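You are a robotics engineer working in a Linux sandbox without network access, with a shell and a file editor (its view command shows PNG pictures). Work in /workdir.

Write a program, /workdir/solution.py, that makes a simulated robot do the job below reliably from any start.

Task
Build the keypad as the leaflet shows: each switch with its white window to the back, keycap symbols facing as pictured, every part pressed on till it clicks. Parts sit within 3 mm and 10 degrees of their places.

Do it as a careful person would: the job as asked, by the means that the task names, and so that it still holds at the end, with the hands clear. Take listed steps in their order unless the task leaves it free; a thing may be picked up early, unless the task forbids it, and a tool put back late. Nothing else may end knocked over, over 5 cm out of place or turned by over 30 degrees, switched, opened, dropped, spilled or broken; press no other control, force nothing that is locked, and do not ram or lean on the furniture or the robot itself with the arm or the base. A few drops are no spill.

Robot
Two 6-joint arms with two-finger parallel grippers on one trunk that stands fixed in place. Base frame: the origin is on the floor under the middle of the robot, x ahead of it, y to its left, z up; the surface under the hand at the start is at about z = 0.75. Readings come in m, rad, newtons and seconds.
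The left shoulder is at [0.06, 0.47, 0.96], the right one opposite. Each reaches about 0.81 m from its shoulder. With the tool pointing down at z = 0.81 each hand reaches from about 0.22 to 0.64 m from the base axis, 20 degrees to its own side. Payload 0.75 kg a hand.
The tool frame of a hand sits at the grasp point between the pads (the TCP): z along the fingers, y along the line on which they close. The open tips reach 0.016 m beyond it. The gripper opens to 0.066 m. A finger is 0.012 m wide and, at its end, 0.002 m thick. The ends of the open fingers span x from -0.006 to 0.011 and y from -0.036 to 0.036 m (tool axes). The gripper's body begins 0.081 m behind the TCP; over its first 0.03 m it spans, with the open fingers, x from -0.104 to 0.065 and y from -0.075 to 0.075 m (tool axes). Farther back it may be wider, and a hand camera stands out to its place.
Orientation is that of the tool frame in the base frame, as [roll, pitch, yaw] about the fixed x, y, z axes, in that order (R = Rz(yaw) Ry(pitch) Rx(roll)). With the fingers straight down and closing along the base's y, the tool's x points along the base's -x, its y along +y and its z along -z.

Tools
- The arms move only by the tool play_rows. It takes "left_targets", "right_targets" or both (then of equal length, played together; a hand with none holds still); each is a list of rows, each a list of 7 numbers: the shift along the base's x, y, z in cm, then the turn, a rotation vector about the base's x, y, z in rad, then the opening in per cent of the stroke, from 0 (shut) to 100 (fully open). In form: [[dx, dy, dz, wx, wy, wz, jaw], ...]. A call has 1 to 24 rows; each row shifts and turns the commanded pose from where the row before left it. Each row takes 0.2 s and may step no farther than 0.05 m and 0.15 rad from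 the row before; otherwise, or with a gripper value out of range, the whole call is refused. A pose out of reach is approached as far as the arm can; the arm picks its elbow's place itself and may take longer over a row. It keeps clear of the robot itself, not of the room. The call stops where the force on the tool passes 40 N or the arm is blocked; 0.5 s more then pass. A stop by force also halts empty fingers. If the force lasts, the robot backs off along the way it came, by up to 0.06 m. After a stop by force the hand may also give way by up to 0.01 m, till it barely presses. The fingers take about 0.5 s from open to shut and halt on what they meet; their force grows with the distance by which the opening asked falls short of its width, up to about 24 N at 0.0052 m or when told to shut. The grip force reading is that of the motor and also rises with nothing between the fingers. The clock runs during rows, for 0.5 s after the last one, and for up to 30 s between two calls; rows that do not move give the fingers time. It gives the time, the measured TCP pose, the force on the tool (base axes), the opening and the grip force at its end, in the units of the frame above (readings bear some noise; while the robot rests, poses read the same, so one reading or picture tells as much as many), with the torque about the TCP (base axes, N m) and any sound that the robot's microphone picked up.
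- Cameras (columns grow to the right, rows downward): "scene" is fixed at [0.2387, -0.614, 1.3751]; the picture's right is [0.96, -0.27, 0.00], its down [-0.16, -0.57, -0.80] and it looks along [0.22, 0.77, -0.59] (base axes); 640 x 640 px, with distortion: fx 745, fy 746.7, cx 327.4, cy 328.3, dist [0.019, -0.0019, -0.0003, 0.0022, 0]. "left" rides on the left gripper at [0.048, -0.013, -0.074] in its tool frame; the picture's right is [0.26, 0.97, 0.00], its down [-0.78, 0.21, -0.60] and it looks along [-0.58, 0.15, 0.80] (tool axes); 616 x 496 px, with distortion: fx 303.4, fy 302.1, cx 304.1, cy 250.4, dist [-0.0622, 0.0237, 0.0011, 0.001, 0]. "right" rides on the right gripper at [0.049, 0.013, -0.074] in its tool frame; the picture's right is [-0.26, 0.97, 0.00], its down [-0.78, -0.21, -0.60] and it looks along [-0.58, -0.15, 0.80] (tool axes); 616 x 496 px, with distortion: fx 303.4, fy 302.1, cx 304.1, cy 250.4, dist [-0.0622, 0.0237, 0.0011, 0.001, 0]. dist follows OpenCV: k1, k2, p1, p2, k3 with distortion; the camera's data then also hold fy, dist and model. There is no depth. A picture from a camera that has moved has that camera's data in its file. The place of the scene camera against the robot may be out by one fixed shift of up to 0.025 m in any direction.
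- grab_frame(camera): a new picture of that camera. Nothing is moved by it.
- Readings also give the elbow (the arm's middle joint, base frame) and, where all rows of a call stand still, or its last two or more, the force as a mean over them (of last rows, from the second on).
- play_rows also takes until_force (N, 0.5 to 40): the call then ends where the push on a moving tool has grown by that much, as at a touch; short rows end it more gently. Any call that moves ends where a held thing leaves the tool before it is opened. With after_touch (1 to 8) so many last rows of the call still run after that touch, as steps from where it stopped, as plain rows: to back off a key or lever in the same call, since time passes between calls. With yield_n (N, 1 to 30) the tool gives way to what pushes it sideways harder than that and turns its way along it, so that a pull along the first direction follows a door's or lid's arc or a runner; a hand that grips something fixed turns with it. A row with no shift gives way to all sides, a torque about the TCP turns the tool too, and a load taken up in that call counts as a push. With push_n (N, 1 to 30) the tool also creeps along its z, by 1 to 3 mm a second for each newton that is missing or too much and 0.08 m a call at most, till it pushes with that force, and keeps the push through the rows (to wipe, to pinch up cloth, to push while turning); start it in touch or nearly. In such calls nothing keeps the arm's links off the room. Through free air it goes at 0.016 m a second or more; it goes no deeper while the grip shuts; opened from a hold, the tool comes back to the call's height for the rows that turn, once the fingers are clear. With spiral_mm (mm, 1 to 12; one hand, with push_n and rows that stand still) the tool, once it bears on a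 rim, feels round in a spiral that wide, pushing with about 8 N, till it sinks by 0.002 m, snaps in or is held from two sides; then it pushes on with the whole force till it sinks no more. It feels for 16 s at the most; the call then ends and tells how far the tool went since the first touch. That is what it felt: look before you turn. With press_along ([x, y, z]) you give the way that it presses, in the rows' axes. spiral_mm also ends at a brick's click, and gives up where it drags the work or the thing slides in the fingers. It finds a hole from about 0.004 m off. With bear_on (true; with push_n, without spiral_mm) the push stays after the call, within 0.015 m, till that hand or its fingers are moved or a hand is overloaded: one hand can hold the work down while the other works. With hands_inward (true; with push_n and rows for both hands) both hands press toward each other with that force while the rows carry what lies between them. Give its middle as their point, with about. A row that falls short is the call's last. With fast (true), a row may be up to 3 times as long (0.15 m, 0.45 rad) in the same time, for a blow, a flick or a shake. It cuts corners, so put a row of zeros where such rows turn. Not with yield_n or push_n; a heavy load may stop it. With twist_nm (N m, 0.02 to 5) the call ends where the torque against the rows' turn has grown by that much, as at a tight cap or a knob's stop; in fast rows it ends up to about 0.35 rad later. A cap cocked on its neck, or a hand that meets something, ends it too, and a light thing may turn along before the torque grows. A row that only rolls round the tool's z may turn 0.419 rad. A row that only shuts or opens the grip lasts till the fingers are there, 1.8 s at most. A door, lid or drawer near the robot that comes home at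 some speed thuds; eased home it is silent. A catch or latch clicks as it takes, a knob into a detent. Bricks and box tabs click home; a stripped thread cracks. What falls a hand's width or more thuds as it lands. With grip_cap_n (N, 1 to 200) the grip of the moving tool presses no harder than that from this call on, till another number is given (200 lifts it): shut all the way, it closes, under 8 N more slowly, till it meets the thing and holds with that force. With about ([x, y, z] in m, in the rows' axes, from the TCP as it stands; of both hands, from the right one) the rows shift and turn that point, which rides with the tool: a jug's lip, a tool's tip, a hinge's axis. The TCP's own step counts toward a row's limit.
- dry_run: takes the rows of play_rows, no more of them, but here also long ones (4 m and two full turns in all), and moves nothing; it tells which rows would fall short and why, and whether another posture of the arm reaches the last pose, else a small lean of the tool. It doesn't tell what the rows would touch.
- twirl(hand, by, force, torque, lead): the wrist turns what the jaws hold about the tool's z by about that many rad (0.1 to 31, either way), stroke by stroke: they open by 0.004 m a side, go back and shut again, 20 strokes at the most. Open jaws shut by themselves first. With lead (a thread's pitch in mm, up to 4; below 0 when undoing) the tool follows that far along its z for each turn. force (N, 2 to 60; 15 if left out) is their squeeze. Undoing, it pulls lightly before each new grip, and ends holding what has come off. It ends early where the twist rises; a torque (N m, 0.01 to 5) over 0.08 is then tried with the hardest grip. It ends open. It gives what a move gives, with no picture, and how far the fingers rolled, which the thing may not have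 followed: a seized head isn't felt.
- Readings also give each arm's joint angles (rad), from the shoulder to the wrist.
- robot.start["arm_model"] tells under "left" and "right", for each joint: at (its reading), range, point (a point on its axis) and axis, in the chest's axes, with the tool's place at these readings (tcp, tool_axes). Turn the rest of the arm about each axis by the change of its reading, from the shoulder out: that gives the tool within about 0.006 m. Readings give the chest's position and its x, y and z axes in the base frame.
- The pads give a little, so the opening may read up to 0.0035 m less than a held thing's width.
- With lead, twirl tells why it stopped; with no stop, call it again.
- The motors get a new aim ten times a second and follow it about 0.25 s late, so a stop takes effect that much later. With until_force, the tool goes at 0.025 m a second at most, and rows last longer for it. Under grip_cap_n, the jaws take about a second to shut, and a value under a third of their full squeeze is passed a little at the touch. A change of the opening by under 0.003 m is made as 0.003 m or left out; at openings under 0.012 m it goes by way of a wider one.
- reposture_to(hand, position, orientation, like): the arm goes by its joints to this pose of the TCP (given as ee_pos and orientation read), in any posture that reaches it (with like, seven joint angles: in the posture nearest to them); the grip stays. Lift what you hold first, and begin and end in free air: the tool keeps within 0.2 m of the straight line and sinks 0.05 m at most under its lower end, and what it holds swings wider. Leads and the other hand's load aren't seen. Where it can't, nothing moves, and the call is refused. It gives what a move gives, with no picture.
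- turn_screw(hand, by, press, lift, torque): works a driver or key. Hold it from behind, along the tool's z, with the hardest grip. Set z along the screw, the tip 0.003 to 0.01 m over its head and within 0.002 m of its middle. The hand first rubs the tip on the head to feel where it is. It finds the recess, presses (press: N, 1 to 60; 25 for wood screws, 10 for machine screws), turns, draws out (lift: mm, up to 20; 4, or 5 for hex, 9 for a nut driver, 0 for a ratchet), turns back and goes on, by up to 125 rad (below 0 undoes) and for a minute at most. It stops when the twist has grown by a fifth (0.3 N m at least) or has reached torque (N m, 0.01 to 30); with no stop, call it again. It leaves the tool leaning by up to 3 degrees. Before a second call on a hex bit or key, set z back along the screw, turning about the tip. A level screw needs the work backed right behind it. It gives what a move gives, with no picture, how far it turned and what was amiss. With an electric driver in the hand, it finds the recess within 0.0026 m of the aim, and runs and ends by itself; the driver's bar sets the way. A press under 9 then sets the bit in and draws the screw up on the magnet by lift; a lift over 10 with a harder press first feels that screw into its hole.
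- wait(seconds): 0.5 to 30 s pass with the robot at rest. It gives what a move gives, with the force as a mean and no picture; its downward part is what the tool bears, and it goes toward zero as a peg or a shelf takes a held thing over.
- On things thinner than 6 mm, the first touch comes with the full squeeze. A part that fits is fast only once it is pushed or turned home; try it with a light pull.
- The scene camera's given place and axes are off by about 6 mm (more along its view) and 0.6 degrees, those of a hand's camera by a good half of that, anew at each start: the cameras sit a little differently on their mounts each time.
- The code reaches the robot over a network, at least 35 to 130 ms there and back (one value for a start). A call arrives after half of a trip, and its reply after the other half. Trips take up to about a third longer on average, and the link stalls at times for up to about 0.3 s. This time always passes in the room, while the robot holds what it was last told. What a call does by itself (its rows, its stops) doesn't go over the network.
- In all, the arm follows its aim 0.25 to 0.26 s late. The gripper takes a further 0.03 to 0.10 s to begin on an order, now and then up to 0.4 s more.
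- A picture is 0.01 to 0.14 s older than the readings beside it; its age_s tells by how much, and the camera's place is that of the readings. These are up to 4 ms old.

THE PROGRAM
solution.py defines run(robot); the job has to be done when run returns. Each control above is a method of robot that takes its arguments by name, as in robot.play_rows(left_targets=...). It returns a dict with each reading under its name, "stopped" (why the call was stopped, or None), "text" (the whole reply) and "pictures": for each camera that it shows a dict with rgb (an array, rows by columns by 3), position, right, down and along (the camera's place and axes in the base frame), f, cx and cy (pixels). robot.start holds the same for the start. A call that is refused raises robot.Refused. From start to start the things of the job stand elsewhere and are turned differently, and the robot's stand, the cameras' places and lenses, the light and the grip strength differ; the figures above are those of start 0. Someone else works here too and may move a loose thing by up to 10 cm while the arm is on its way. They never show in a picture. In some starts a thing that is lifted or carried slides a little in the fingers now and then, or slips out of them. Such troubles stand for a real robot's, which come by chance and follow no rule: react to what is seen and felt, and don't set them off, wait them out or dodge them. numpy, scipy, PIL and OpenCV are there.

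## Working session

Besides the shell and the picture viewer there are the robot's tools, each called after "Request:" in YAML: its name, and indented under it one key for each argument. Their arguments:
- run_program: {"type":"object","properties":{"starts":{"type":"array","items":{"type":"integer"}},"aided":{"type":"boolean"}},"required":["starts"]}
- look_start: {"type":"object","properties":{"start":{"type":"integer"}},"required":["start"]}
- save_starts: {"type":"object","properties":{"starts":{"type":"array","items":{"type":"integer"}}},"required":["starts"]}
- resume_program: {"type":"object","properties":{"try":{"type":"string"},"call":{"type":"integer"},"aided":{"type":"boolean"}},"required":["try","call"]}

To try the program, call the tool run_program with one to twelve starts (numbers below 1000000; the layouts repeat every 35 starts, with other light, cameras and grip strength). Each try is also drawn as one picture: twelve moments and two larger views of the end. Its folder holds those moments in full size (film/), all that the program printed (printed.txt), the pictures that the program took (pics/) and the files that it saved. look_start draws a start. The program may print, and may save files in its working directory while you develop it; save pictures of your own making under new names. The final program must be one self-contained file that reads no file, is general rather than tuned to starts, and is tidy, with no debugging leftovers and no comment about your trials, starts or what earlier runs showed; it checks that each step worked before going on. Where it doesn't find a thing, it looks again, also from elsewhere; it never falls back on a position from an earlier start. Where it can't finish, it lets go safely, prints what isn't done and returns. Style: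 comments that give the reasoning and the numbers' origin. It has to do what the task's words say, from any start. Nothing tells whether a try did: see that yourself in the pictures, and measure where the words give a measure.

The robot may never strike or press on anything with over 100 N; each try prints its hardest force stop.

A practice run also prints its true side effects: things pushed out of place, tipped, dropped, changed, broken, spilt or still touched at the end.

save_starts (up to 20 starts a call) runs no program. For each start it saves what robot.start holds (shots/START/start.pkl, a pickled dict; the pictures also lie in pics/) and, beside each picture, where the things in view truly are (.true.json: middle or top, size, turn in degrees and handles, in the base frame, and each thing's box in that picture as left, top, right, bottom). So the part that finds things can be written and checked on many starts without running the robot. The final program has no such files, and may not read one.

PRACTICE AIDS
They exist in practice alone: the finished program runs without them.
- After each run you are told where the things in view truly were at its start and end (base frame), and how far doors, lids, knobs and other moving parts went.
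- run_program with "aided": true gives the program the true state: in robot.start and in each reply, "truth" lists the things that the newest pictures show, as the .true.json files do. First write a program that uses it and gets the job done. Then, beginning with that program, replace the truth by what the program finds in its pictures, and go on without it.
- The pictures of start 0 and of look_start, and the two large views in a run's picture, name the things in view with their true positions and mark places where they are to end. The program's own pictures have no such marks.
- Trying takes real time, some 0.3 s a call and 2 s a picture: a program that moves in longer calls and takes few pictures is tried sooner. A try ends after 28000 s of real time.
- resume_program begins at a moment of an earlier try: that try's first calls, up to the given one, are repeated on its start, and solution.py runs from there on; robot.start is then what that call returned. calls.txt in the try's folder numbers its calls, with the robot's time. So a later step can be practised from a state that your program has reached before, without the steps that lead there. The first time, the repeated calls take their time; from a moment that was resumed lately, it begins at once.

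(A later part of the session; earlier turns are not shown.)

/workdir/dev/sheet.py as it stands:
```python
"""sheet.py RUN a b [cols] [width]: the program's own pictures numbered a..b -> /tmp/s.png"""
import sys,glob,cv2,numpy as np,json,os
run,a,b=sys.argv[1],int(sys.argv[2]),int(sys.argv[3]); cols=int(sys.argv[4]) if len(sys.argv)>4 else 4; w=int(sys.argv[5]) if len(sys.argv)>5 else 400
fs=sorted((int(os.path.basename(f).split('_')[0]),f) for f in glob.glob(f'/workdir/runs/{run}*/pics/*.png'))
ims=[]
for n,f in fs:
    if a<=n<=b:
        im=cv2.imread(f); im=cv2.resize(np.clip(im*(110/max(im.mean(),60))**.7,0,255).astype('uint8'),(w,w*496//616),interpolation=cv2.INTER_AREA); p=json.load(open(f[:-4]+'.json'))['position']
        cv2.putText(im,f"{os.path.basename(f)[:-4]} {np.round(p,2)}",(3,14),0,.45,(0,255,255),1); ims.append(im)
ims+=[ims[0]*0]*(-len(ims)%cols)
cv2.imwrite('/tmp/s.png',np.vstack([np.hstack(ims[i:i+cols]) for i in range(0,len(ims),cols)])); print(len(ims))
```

Request:
run_program:
  starts: [168,169,170,171,172,173,174,175,176,177]

```text
start 168: the program ran to its end; ended at 585 s after 504 calls; force stops 0; side effects: none; picture: runs/049_start168/film.png
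truly, at the start (base frame, m): keypad case middle [0.35, -0.052, 0.767], turned 144.0 degrees; blue key switch middle [0.363, -0.152, 0.759], turned 153.0 degrees; orange key switch middle [0.312, 0.09, 0.759], turned -21.0 degrees; purple key switch middle [0.543, -0.055, 0.759], turned 59.0 degrees; yellow keycap middle [0.447, -0.106, 0.755], turned -47.0 degrees; green keycap middle [0.606, -0.273, 0.755], turned -20.0 degrees; red keycap middle [0.547, -0.157, 0.755], turned -57.0 degrees; volume knob middle [0.33, -0.209, 0.758], turned -100.0 degrees; keycap rack middle [0.449, -0.22, 0.755], turned -90.0 degrees; fuse middle [0.457, -0.403, 0.77], turned -90.0 degrees; preamp valve middle [0.527, -0.403, 0.789], turned -90.0 degrees; switch rack middle [0.449, 0.1, 0.755], turned -90.0 degrees; fuse cap middle [0.457, -0.455, 0.78], turned -90.0 degrees; preamp valve middle [0.527, -0.455, 0.789], turned -90.0 degrees; power valve middle [0.599, -0.403, 0.8], turned -90.0 degrees; rectifier valve middle [0.599, -0.455, 0.804], turned -90.0 degrees
truly, at the end (base frame, m): keypad case middle [0.349, -0.056, 0.767], turned 144.0 degrees; orange key switch middle [0.364, -0.067, 0.773], turned 144.0 degrees; purple key switch middle [0.349, -0.056, 0.773], turned 144.0 degrees; yellow keycap middle [0.38, -0.078, 0.784], turned 144.0 degrees; green keycap middle [0.364, -0.067, 0.784], turned 144.0 degrees; red keycap middle [0.349, -0.056, 0.784], turned 144.0 degrees; volume knob middle [0.32, -0.035, 0.782], turned 7.0 degrees; yellow power lead middle [0.283, 0.397, 0.752]; fuse cap middle [0.457, -0.455, 0.78], turned -90.0 degrees; pilot lamp lens middle [0.457, -0.507, 0.778], turned -90.0 degrees; red patch lead middle [0.385, 0.397, 0.754];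 pedalboard middle [0.52, 0.57, 0.797], turned -90.0 degrees; fuse middle [0.457, -0.403, 0.77], turned -90.0 degrees; preamp valve middle [0.527, -0.507, 0.789], turned -90.0 degrees; preamp valve middle [0.527, -0.455, 0.789], turned -90.0 degrees; preamp valve middle [0.527, -0.403, 0.789], turned -90.0 degrees
The keypad is built.

start 169: the program ran to its end; ended at 674 s after 456 calls; force stops 0; side effects: none; picture: runs/049_start169/film.png
truly, at the start (base frame, m): keypad case middle [0.419, 0.061, 0.767], turned 76.0 degrees; blue key switch middle [0.313, 0.044, 0.759], turned 99.0 degrees; orange key switch middle [0.324, 0.133, 0.759], turned -20.0 degrees; purple key switch middle [0.272, 0.019, 0.759], turned 144.0 degrees; yellow keycap middle [0.502, 0.121, 0.755], turned 115.0 degrees; green keycap middle [0.417, 0.241, 0.764], turned 69.0 degrees; red keycap middle [0.361, 0.173, 0.755], turned -45.0 degrees; volume knob middle [0.266, -0.068, 0.758], turned -122.0 degrees; keycap rack middle [0.399, -0.07, 0.755], turned -90.0 degrees; switch rack middle [0.395, 0.267, 0.755], turned -83.0 degrees; red patch lead middle [0.335, 0.547, 0.754]; fuse middle [0.407, -0.253, 0.77], turned -90.0 degrees; preamp valve middle [0.477, -0.253, 0.789], turned -90.0 degrees; fuse cap middle [0.407, -0.305, 0.78], turned -90.0 degrees; power valve middle [0.549, -0.253, 0.8], turned -90.0 degrees; yellow power lead middle [0.233, 0.547, 0.752]
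truly, at the end (base frame, m): keypad case middle [0.293, 0.126, 0.767], turned -179.0 degrees; purple key switch middle [0.293, 0.126, 0.773], turned -179.0 degrees; yellow keycap middle [0.331, 0.126, 0.784], turned -180.0 degrees; green keycap middle [0.312, 0.126, 0.784], turned -179.0 degrees; red keycap middle [0.293, 0.126, 0.784], turned -179.0 degrees; volume knob middle [0.257, 0.125, 0.782], turned 16.0 degrees; red patch lead middle [0.335, 0.547, 0.754]; yellow power lead middle [0.233, 0.547, 0.752]; amplifier chassis middle [0.467, -0.59, 0.815], turned -90.0 degrees; pilot lamp lens middle [0.407, -0.357, 0.778], turned -90.0 degrees; preamp valve middle [0.477, -0.357, 0.789], turned -90.0 degrees; fuse cap middle [0.407, -0.305, 0.78], turned -90.0 degrees; preamp valve middle [0.477, -0.305, 0.789], turned -90.0 degrees; pedalboard middle [0.47, 0.72, 0.797], turned -90.0 degrees; power valve middle [0.549, -0.357, 0.8], turned -90.0 degrees; switch rack middle [0.395, 0.267, 0.755], turned -83.0 degrees
Setback: the green cap is no longer there
Setback: stopped in row 14 (left hand): the held thing left the tool; the commanded pose is now the measured one
The keypad is built.

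start 170: the program ran to its end; ended at 613 s after 423 calls; force stops 0; side effects: none; picture: runs/049_start170/film.png
truly, at the start (base frame, m): keypad case middle [0.477, 0.079, 0.767], turned 5.0 degrees; blue key switch middle [0.276, 0.097, 0.759], turned -140.0 degrees; orange key switch middle [0.358, 0.009, 0.759], turned -108.0 degrees; purple key switch middle [0.404, -0.05, 0.759], turned -101.0 degrees; yellow keycap middle [0.456, -0.023, 0.755], turned 5.0 degrees; green keycap middle [0.371, 0.088, 0.755], turned 129.0 degrees; red keycap middle [0.318, 0.21, 0.755], turned 133.0 degrees; volume knob middle [0.402, -0.137, 0.767], turned 145.0 degrees; keycap rack middle [0.425, -0.149, 0.755], turned -95.0 degrees; switch rack middle [0.449, 0.2, 0.755], turned -90.0 degrees; preamp valve middle [0.527, -0.303, 0.789], turned -90.0 degrees; leaflet middle [0.655, 0.153, 0.883], turned -91.0 degrees; power valve middle [0.599, -0.303, 0.8], turned -90.0 degrees; valve rack middle [0.527, -0.355, 0.76], turned -90.0 degrees; red patch lead middle [0.385, 0.497, 0.754]; rectifier valve middle [0.599, -0.355, 0.804], turned -90.0 degrees
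truly, at the end (base frame, m): keypad case middle [0.4, 0.331, 0.767], turned -176.0 degrees; purple key switch middle [0.4, 0.331, 0.773], turned -176.0 degrees; yellow keycap middle [0.438, 0.334, 0.784], turned -176.0 degrees; green keycap middle [0.419, 0.332, 0.784], turned -175.0 degrees; red keycap middle [0.4, 0.331, 0.784], turned -175.0 degrees; volume knob middle [0.364, 0.328, 0.782], turned -160.0 degrees; yellow power lead middle [0.283, 0.497, 0.752]; red patch lead middle [0.385, 0.497, 0.754]; jack plug middle [0.355, 0.589, 0.757], turned 0.0 degrees; power plug middle [0.313, 0.612, 0.755], turned 0.0 degrees; power plug middle [0.253, 0.612, 0.755], turned 0.0 degrees; jack plug middle [0.415, 0.589, 0.757], turned 0.0 degrees; pilot lamp lens middle [0.457, -0.407, 0.778], turned -90.0 degrees; preamp valve middle [0.527, -0.407, 0.789], turned -90.0 degrees; pedalboard middle [0.52, 0.67, 0.797], turned -90.0 degrees; amplifier chassis middle [0.517, -0.64, 0.815], turned -90.0 degrees
The keypad is built.

start 171: the program ran to its end; ended at 736 s after 498 calls; force stops 0; side effects: none; picture: runs/049_start171/film.png
truly, at the start (base frame, m): keypad case middle [0.426, -0.015, 0.767], turned 176.0 degrees; blue key switch middle [0.333, 0.271, 0.759], turned -162.0 degrees; orange key switch middle [0.302, 0.196, 0.759], turned 103.0 degrees; purple key switch middle [0.522, -0.033, 0.759], turned -44.0 degrees; yellow keycap middle [0.518, 0.04, 0.755], turned 111.0 degrees; green keycap middle [0.537, -0.106, 0.755], turned 106.0 degrees; red keycap middle [0.411, -0.159, 0.764], turned -30.0 degrees; volume knob middle [0.436, 0.074, 0.758], turned 51.0 degrees; switch rack middle [0.449, 0.2, 0.755],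 turned -90.0 degrees; keycap rack middle [0.386, -0.134, 0.755], turned -97.0 degrees; fuse middle [0.457, -0.303, 0.77], turned -90.0 degrees; preamp valve middle [0.527, -0.303, 0.789], turned -90.0 degrees; pilot lamp lens middle [0.457, -0.407, 0.778], turned -90.0 degrees; power valve middle [0.599, -0.303, 0.8], turned -90.0 degrees; valve rack middle [0.527, -0.355, 0.76], turned -90.0 degrees; leaflet middle [0.692, 0.019, 0.883], turned -99.0 degrees
truly, at the end (base frame, m): keypad case middle [0.437, 0.333, 0.767], turned 13.0 degrees; yellow keycap middle [0.4, 0.324, 0.784], turned 13.0 degrees; green keycap middle [0.419, 0.328, 0.784], turned 12.0 degrees; red keycap middle [0.437, 0.333, 0.784], turned 13.0 degrees; volume knob middle [0.473, 0.34, 0.782], turned 118.0 degrees; yellow power lead middle [0.283, 0.497, 0.752]; red patch lead middle [0.385, 0.497, 0.754]; jack plug middle [0.355, 0.589, 0.757], turned 0.0 degrees; power plug middle [0.313, 0.612, 0.755], turned 0.0 degrees; jack plug middle [0.415, 0.589, 0.757], turned 0.0 degrees; pilot lamp lens middle [0.457, -0.407, 0.778], turned -90.0 degrees; preamp valve middle [0.527, -0.407, 0.789], turned -90.0 degrees; pedalboard middle [0.52, 0.67, 0.797], turned -90.0 degrees; amplifier chassis middle [0.517, -0.64, 0.815], turned -90.0 degrees; fuse middle [0.457, -0.303, 0.77], turned -90.0 degrees; valve rack middle [0.527, -0.355, 0.76], turned -90.0 degrees
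Setback: the orange switch is not seen to be home
Setback: the fingers do not get to the orange switch
Setback: the orange switch was not gripped
The keypad is built.

start 172: the program ran to its end; ended at 536 s after 388 calls; force stops 0; side effects: none; picture: runs/049_start172/film.png
truly, at the start (base frame, m): keypad case middle [0.468, 0.122, 0.767], turned -13.0 degrees; blue key switch middle [0.316, 0.218, 0.759], turned 146.0 degrees; orange key switch middle [0.6, 0.282, 0.759], turned 163.0 degrees; purple key switch middle [0.364, 0.059, 0.759], turned 178.0 degrees; yellow keycap middle [0.495, -0.022, 0.755], turned 136.0 degrees; green keycap middle [0.616, 0.166, 0.755], turned 114.0 degrees; red keycap middle [0.313, -0.079, 0.764], turned -157.0 degrees; volume knob middle [0.435, 0.211, 0.767], turned -60.0 degrees; keycap rack middle [0.376, -0.063, 0.755], turned -72.0 degrees; fuse middle [0.507, -0.253, 0.77], turned -90.0 degrees; switch rack middle [0.499, 0.25, 0.755], turned -90.0 degrees; fuse cap middle [0.507, -0.305, 0.78], turned -90.0 degrees; preamp valve middle [0.577, -0.253, 0.789], turned -90.0 degrees; preamp valve middle [0.577, -0.305, 0.789], turned -90.0 degrees; pilot lamp lens middle [0.507, -0.357, 0.778], turned -90.0 degrees; power valve middle [0.649, -0.253, 0.8], turned -90.0 degrees
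truly, at the end (base frame, m): keypad case middle [0.453, 0.373, 0.767], turned 34.0 degrees; blue key switch middle [0.421, 0.352, 0.773], turned 34.0 degrees; orange key switch middle [0.437, 0.362, 0.773], turned 34.0 degrees; purple key switch middle [0.453, 0.373, 0.773], turned 34.0 degrees; yellow keycap middle [0.421, 0.352, 0.784], turned 34.0 degrees; green keycap middle [0.437, 0.362, 0.784], turned 34.0 degrees; red keycap middle [0.453, 0.373, 0.784], turned 34.0 degrees; volume knob middle [0.483, 0.393, 0.782], turned -9.0 degrees; red patch lead middle [0.435, 0.547, 0.754]; jack plug middle [0.405, 0.639, 0.757], turned 0.0 degrees; pilot lamp lens middle [0.507, -0.357, 0.778], turned -90.0 degrees; amplifier chassis middle [0.567, -0.59, 0.815], turned -90.0 degrees; fuse cap middle [0.507, -0.305, 0.78], turned -90.0 degrees; preamp valve middle [0.577, -0.357, 0.789], turned -90.0 degrees; pedalboard middle [0.57, 0.72, 0.797], turned -90.0 degrees; fuse middle [0.507, -0.253, 0.77], turned -90.0 degrees
The keypad is built.

start 173: the program ran to its end; ended at 939 s after 590 calls; force stops 0; side effects: none; picture: runs/049_start173/film.png
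truly, at the start (base frame, m): keypad case middle [0.451, 0.174, 0.767], turned -54.0 degrees; blue key switch middle [0.572, 0.164, 0.759], turned -156.0 degrees; orange key switch middle [0.361, 0.116, 0.759], turned -102.0 degrees; purple key switch middle [0.445, 0.082, 0.759], turned 131.0 degrees; yellow keycap middle [0.305, 0.118, 0.755], turned -8.0 degrees; green keycap middle [0.626, -0.073, 0.755], turned -61.0 degrees; red keycap middle [0.555, -0.042, 0.755], turned -42.0 degrees; volume knob middle [0.555, 0.104, 0.758], turned -127.0 degrees; keycap rack middle [0.449, -0.02, 0.755], turned -90.0 degrees; fuse middle [0.457, -0.203, 0.77], turned -90.0 degrees; switch rack middle [0.449, 0.3, 0.755], turned -90.0 degrees; preamp valve middle [0.527, -0.203, 0.789], turned -90.0 degrees; fuse cap middle [0.457, -0.255, 0.78], turned -90.0 degrees; preamp valve middle [0.527, -0.255, 0.789], turned -90.0 degrees; power valve middle [0.599, -0.203, 0.8], turned -90.0 degrees; pilot lamp lens middle [0.457, -0.307, 0.778], turned -90.0 degrees
truly, at the end (base frame, m): keypad case middle [0.445, 0.178, 0.767], turned -53.0 degrees; blue key switch middle [0.423, 0.209, 0.773], turned -54.0 degrees; orange key switch middle [0.434, 0.193, 0.773], turned -53.0 degrees; purple key switch middle [0.445, 0.178, 0.773], turned -54.0 degrees; yellow keycap middle [0.423, 0.209, 0.784], turned -54.0 degrees; green keycap middle [0.434, 0.193, 0.784], turned -54.0 degrees; red keycap middle [0.445, 0.178, 0.784], turned -54.0 degrees; volume knob middle [0.467, 0.149, 0.782], turned 112.0 degrees; yellow power lead middle [0.283, 0.597, 0.752]; red patch lead middle [0.385, 0.597, 0.754]; amplifier chassis middle [0.517, -0.54, 0.815], turned -90.0 degrees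; jack plug middle [0.355, 0.689, 0.757], turned 0.0 degrees; jack plug middle [0.415, 0.689, 0.757], turned 0.0 degrees; power plug middle [0.313, 0.712, 0.755], turned 0.0 degrees; power plug middle [0.253, 0.712, 0.755], turned 0.0 degrees; pilot lamp lens middle [0.457, -0.307, 0.778], turned -90.0 degrees
Setback: the blue switch was not gripped
Setback: the fingers do not get to the blue switch
Setback: the blue switch lies otherwise than it seemed
Setback: the fingers do not get to the blue switch
Setback: the blue switch lies otherwise than it seemed
Setback: the fingers do not get to the blue switch
Setback: a finger lands on something beside the blue switch
Setback: stopped in row 6 (left hand): the held thing left the tool; the commanded pose is now the measured one
The keypad is built.

start 174: the program ran to its end; ended at 1941 s after 1452 calls; force stops 1, the hardest at 44 N; side effects: none; picture: runs/049_start174/film.png
truly, at the start (base frame, m): keypad case middle [0.387, -0.028, 0.767], turned -45.0 degrees; blue key switch middle [0.318, 0.075, 0.759], turned -139.0 degrees; orange key switch middle [0.548, 0.149, 0.759], turned 161.0 degrees; purple key switch middle [0.49, 0.007, 0.759], turned 103.0 degrees; yellow keycap middle [0.53, 0.016, 0.755], turned -140.0 degrees; green keycap middle [0.282, -0.002, 0.755], turned -61.0 degrees; red keycap middle [0.482, -0.055, 0.755], turned -160.0 degrees; volume knob middle [0.37, -0.172, 0.762], turned -50.0 degrees; keycap rack middle [0.449, -0.22, 0.755], turned -90.0 degrees; switch rack middle [0.449, 0.1, 0.755], turned -90.0 degrees; leaflet middle [0.672, -0.093, 0.883], turned -92.0 degrees; fuse middle [0.457, -0.403, 0.77], turned -90.0 degrees; preamp valve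 middle [0.527, -0.403, 0.789], turned -90.0 degrees; fuse cap middle [0.457, -0.455, 0.78], turned -90.0 degrees; yellow power lead middle [0.283, 0.397, 0.752]; red patch lead middle [0.385, 0.397, 0.754]
truly, at the end (base frame, m): 
Setback: stopped in row 4 (left hand): the force on the tool passed its limit at 44 N (the readings are from after the stop); the commanded pose is now the measured one
Setback: the knob does not go in
Setback: the knob does not go in
Setback: the knob does not go in
Setback: the knob does not go in
Setback: the knob does not go in
Setback: the knob does not go in
Setback: the knob does not go in
Setback: the knob does not go in
Setback: the knob does not go in
Setback: the knob does not go in
Setback: the knob does not go in
Not done: knob

start 175: the program ran to its end; ended at 641 s after 439 calls; force stops 0; side effects: none; picture: runs/049_start175/film.png
truly, at the start (base frame, m): keypad case middle [0.423, 0.095, 0.767], turned -49.0 degrees; blue key switch middle [0.516, 0.027, 0.759], turned -1.0 degrees; orange key switch middle [0.544, 0.165, 0.759], turned -64.0 degrees; purple key switch middle [0.41, 0.323, 0.759], turned 172.0 degrees; yellow keycap middle [0.615, -0.129, 0.755], turned 49.0 degrees; green keycap middle [0.439, 0.238, 0.755], turned 171.0 degrees; red keycap middle [0.304, -0.143, 0.755], turned 27.0 degrees; volume knob middle [0.529, 0.219, 0.767], turned 104.0 degrees; fuse middle [0.507, -0.253, 0.77], turned -90.0 degrees; keycap rack middle [0.499, -0.07, 0.755], turned -90.0 degrees; fuse cap middle [0.507, -0.305, 0.78], turned -90.0 degrees; preamp valve middle [0.577, -0.253, 0.789], turned -90.0 degrees; preamp valve middle [0.577, -0.305, 0.789], turned -90.0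 degrees; pilot lamp lens middle [0.507, -0.357, 0.778], turned -90.0 degrees; valve rack middle [0.577, -0.305, 0.76], turned -90.0 degrees; power valve middle [0.649, -0.253, 0.8], turned -90.0 degrees
truly, at the end (base frame, m): keypad case middle [0.501, 0.381, 0.767], turned 17.0 degrees; yellow keycap middle [0.465, 0.369, 0.784], turned 17.0 degrees; green keycap middle [0.483, 0.375, 0.784], turned 17.0 degrees; red keycap middle [0.501, 0.381, 0.784], turned 18.0 degrees; volume knob middle [0.535, 0.392, 0.782], turned 152.0 degrees; yellow power lead middle [0.333, 0.547, 0.752]; red patch lead middle [0.435, 0.547, 0.754]; jack plug middle [0.405, 0.639, 0.757], turned 0.0 degrees; power plug middle [0.303, 0.662, 0.755], turned 0.0 degrees; power plug middle [0.363, 0.662, 0.755], turned 0.0 degrees; jack plug middle [0.465, 0.639, 0.757], turned 0.0 degrees; pilot lamp lens middle [0.507, -0.357, 0.778], turned -90.0 degrees; amplifier chassis middle [0.567, -0.59, 0.815], turned -90.0 degrees; fuse cap middle [0.507, -0.305, 0.78], turned -90.0 degrees; preamp valve middle [0.577, -0.357, 0.789], turned -90.0 degrees; fuse middle [0.507, -0.253, 0.77], turned -90.0 degrees
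Setback: the case is no longer there
Setback: the fingers do not get to the green cap
The keypad is built.

start 176: the program ran to its end; ended at 560 s after 384 calls; force stops 0; side effects: none; picture: runs/049_start176/film.png
truly, at the start (base frame, m): keypad case middle [0.427, 0.09, 0.767], turned -56.0 degrees; blue key switch middle [0.315, 0.241, 0.759], turned 41.0 degrees; orange key switch middle [0.311, 0.006, 0.759], turned 63.0 degrees; purple key switch middle [0.318, 0.354, 0.759], turned 168.0 degrees; yellow keycap middle [0.549, -0.025, 0.755], turned -25.0 degrees; green keycap middle [0.508, 0.235, 0.76], turned -83.0 degrees; red keycap middle [0.467, -0.149, 0.755], turned -68.0 degrees; volume knob middle [0.36, 0.244, 0.767], turned 172.0 degrees; switch rack middle [0.429, 0.241, 0.755], turned -105.0 degrees; keycap rack middle [0.449, -0.07, 0.755], turned -90.0 degrees; fuse middle [0.457, -0.253, 0.77], turned -90.0 degrees; fuse cap middle [0.457, -0.305, 0.78], turned -90.0 degrees; preamp valve middle [0.527, -0.253, 0.789], turned -90.0 degrees; pilot lamp lens middle [0.457, -0.357, 0.778], turned -90.0 degrees; leaflet middle [0.677, 0.183, 0.883], turned -89.0 degrees; preamp valve middle [0.527, -0.305, 0.789], turned -90.0 degrees
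truly, at the end (base frame, m): keypad case middle [0.276, 0.14, 0.767], turned 15.0 degrees; green keycap middle [0.258, 0.135, 0.784], turned 15.0 degrees; red keycap middle [0.276, 0.14, 0.784], turned 16.0 degrees; volume knob middle [0.311, 0.149, 0.782], turned -149.0 degrees; pilot lamp lens middle [0.457, -0.357, 0.778], turned -90.0 degrees; amplifier chassis middle [0.517, -0.59, 0.815], turned -90.0 degrees; fuse cap middle [0.457, -0.305, 0.78], turned -90.0 degrees; preamp valve middle [0.527, -0.357, 0.789], turned -90.0 degrees; preamp valve middle [0.527, -0.305, 0.789], turned -90.0 degrees; pedalboard middle [0.52, 0.72, 0.797], turned -90.0 degrees; fuse middle [0.457, -0.253, 0.77], turned -90.0 degrees; switch rack middle [0.428, 0.24, 0.755], turned -106.0 degrees; valve rack middle [0.527, -0.305, 0.76], turned -90.0 degrees; power valve middle [0.599, -0.357, 0.8], turned -90.0 degrees; preamp valve middle [0.527, -0.253, 0.789], turned -90.0 degrees; rectifier valve middle [0.599, -0.305, 0.804], turned -90.0 degrees
Setback: the fingers do not get to the yellow cap
The keypad is built.

start 177: the program ran to its end; ended at 626 s after 419 calls; force stops 0; side effects: none; picture: runs/049_start177/film.png
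truly, at the start (base frame, m): keypad case middle [0.386, 0.039, 0.767], turned -29.0 degrees; blue key switch middle [0.442, 0.139, 0.759], turned -34.0 degrees; orange key switch middle [0.563, 0.086, 0.759], turned -84.0 degrees; purple key switch middle [0.309, 0.12, 0.759], turned 135.0 degrees; yellow keycap middle [0.531, -0.108, 0.755], turned -158.0 degrees; green keycap middle [0.461, 0.192, 0.764], turned 49.0 degrees; red keycap middle [0.426, -0.102, 0.764], turned 68.0 degrees; volume knob middle [0.488, 0.066, 0.758], turned 27.0 degrees; keycap rack middle [0.404, -0.106, 0.755], turned -67.0 degrees; fuse middle [0.457, -0.303, 0.77], turned -90.0 degrees; preamp valve middle [0.527, -0.303, 0.789], turned -90.0 degrees; fuse cap middle [0.457, -0.355, 0.78], turned -90.0 degrees; switch rack middle [0.467, 0.243, 0.755], turned -58.0 degrees; power valve middle [0.599, -0.303, 0.8], turned -90.0 degrees; preamp valve middle [0.527, -0.355, 0.789], turned -90.0 degrees; valve rack middle [0.527, -0.355, 0.76], turned -90.0 degrees
truly, at the end (base frame, m): keypad case middle [0.356, 0.165, 0.767], turned -16.0 degrees; yellow keycap middle [0.32, 0.175, 0.784], turned -15.0 degrees; green keycap middle [0.338, 0.17, 0.784], turned -16.0 degrees; red keycap middle [0.356, 0.165, 0.784], turned -15.0 degrees; volume knob middle [0.391, 0.155, 0.782], turned -150.0 degrees; pilot lamp lens middle [0.457, -0.407, 0.778], turned -90.0 degrees; fuse cap middle [0.457, -0.355, 0.78], turned -90.0 degrees; preamp valve middle [0.527, -0.407, 0.789], turned -90.0 degrees; amplifier chassis middle [0.517, -0.64, 0.815], turned -90.0 degrees; pedalboard middle [0.52, 0.67, 0.797], turned -90.0 degrees; preamp valve middle [0.527, -0.355, 0.789], turned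 -90.0 degrees; fuse middle [0.457, -0.303, 0.77], turned -90.0 degrees; valve rack middle [0.527, -0.355, 0.76], turned -90.0 degrees; preamp valve middle [0.527, -0.303, 0.789], turned -90.0 degrees; power valve middle [0.599, -0.407, 0.8], turned -90.0 degrees; rectifier valve middle [0.599, -0.355, 0.804], turned -90.0 degrees
Setback: the purple switch is no longer there
The keypad is built.
```

```bash
cd /workdir; ls runs/049_start174/pics | grep png | sort -n | awk -F_ '{printf "%s%s ", $1, substr($2,1,1)}' | cut -c1-900; ls runs/049_start174/film
```

```text
000l 000r 000s 004l 006l 008l 011l 013l 017r 020r 022r 024r 027r 030r 036l 039l 041l 043l 060l 063l 066l 068l 084l 087l 089l 095l 105l 107l 110l 112l 114l 130l 132l 135l 147l 149l 153l 158l 167l 169l 172l 175l 177l 194l 196l 198l 207l 209l 211l 217l 231l 233l 235l 237l 240l 255l 257l 259l 271l 273l 276l 284l 286l 288l 290l 292l 308l 310l 312l 320l 322l 324l 326l 328l 346l 349l 351l 362l 364l 368l 376l 378l 380l 383l 388r 391r 393r 395r 413r 417l 419l 430l 440l 442l 444l 446l 462l 464l 466l 478l 480l 483l 486l 488l 494l 497l 500l 504l 510l 515l 517l 520l 523l 530l 533l 536l 539l 545l 550l 561l 563l 565l 567l 581l 583l 585l 587l 590l 594l 600l 603l 606l 609l 615l 618l 622l 625l 631l 634l 637l 640l 646l 652l 662l 664l 666l 668l 676l 678l 680l 683l 686l 693l 696l 699l 702l 708l 711l 714l 717l 724l 727l 730l 733l 739l 744l 754l 756l 758l 760l 771l 773l 776l 779l 785l 788l 791l 794l 800l 804l 
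00_0s.png
01_57s.png
02_117s.png
03_182s.png
04_282s.png
05_432s.png
06_705s.png
07_871s.png
08_1073s.png
09_1323s.png
10_1630s.png
11_1941s.png
```

View /workdir/runs/049_start174/film.png

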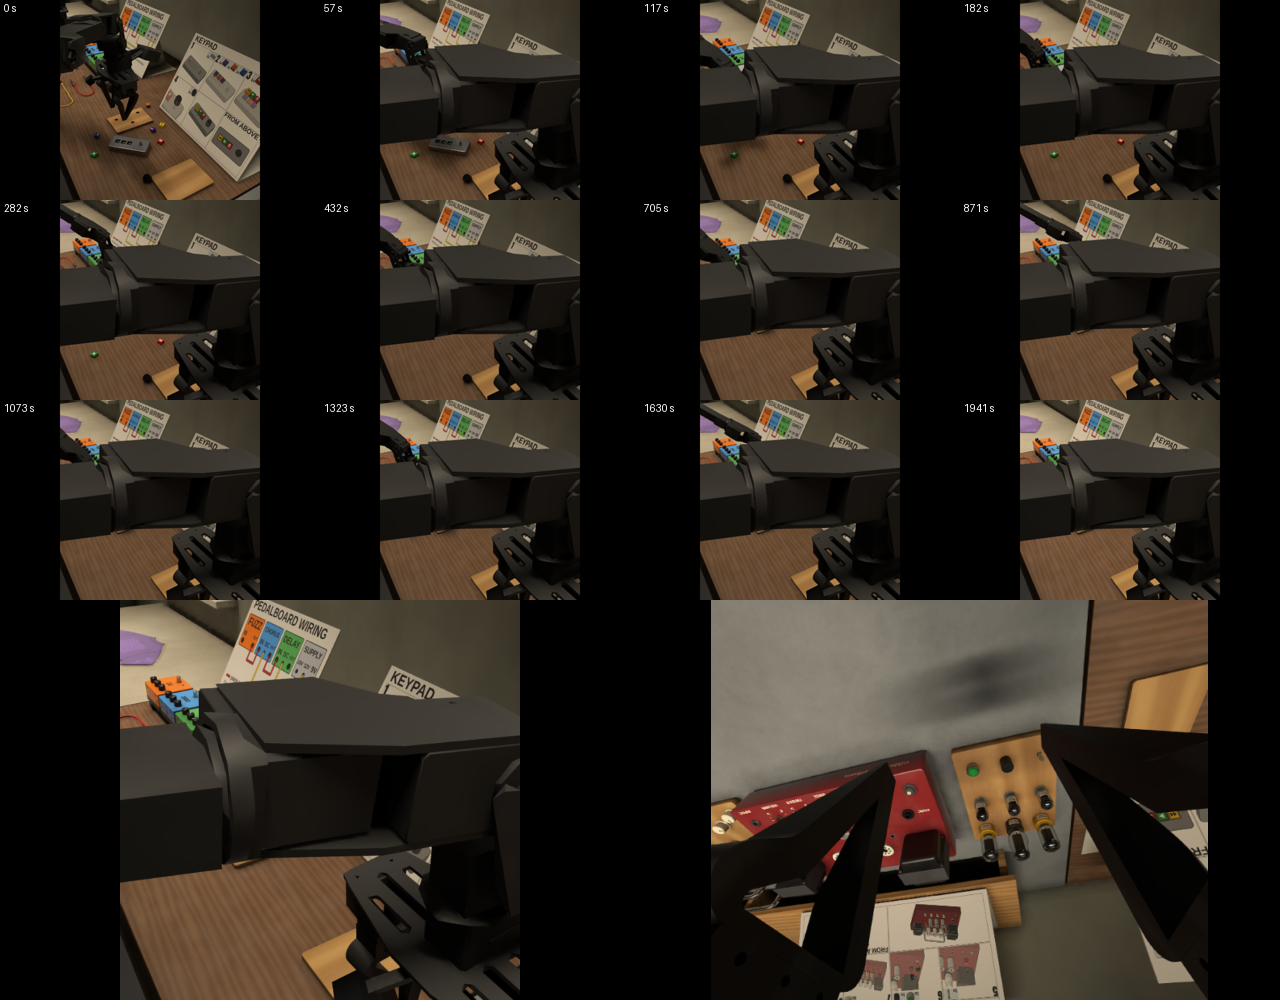

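```bash
cd /workdir && cmp solution.py dev/good3.py && wc -l solution.py && ls runs | tail -15 && python dev/sheet.py 049_start174 440 550 4 380; ls -la /tmp/s.png
```

```text
2115 solution.py
048_start163
048_start164
048_start165
048_start166
048_start167
049_start168
049_start169
049_start170
049_start171
049_start172
049_start173
049_start174
049_start175
049_start176
049_start177
28
-rw-r--r-- 1 agent agent 3876820 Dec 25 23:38 /tmp/s.png
```

```bash
cd /workdir && cat runs/049_start174/printed.txt | head -80; ls runs/049_start174; wc -l runs/049_start174/calls.txt
```

```text
Setback: stopped in row 4 (left hand): the force on the tool passed its limit at 44 N (the readings are from after the stop); the commanded pose is now the measured one
Setback: the knob does not go in
Setback: the knob does not go in
Setback: the knob does not go in
Setback: the knob does not go in
Setback: the knob does not go in
Setback: the knob does not go in
Setback: the knob does not go in
Setback: the knob does not go in
Setback: the knob does not go in
Setback: the knob does not go in
Setback: the knob does not go in
Not done: knob
calls.txt
film
film.png
pics
printed.txt
solution.py
1452 runs/049_start174/calls.txt
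```

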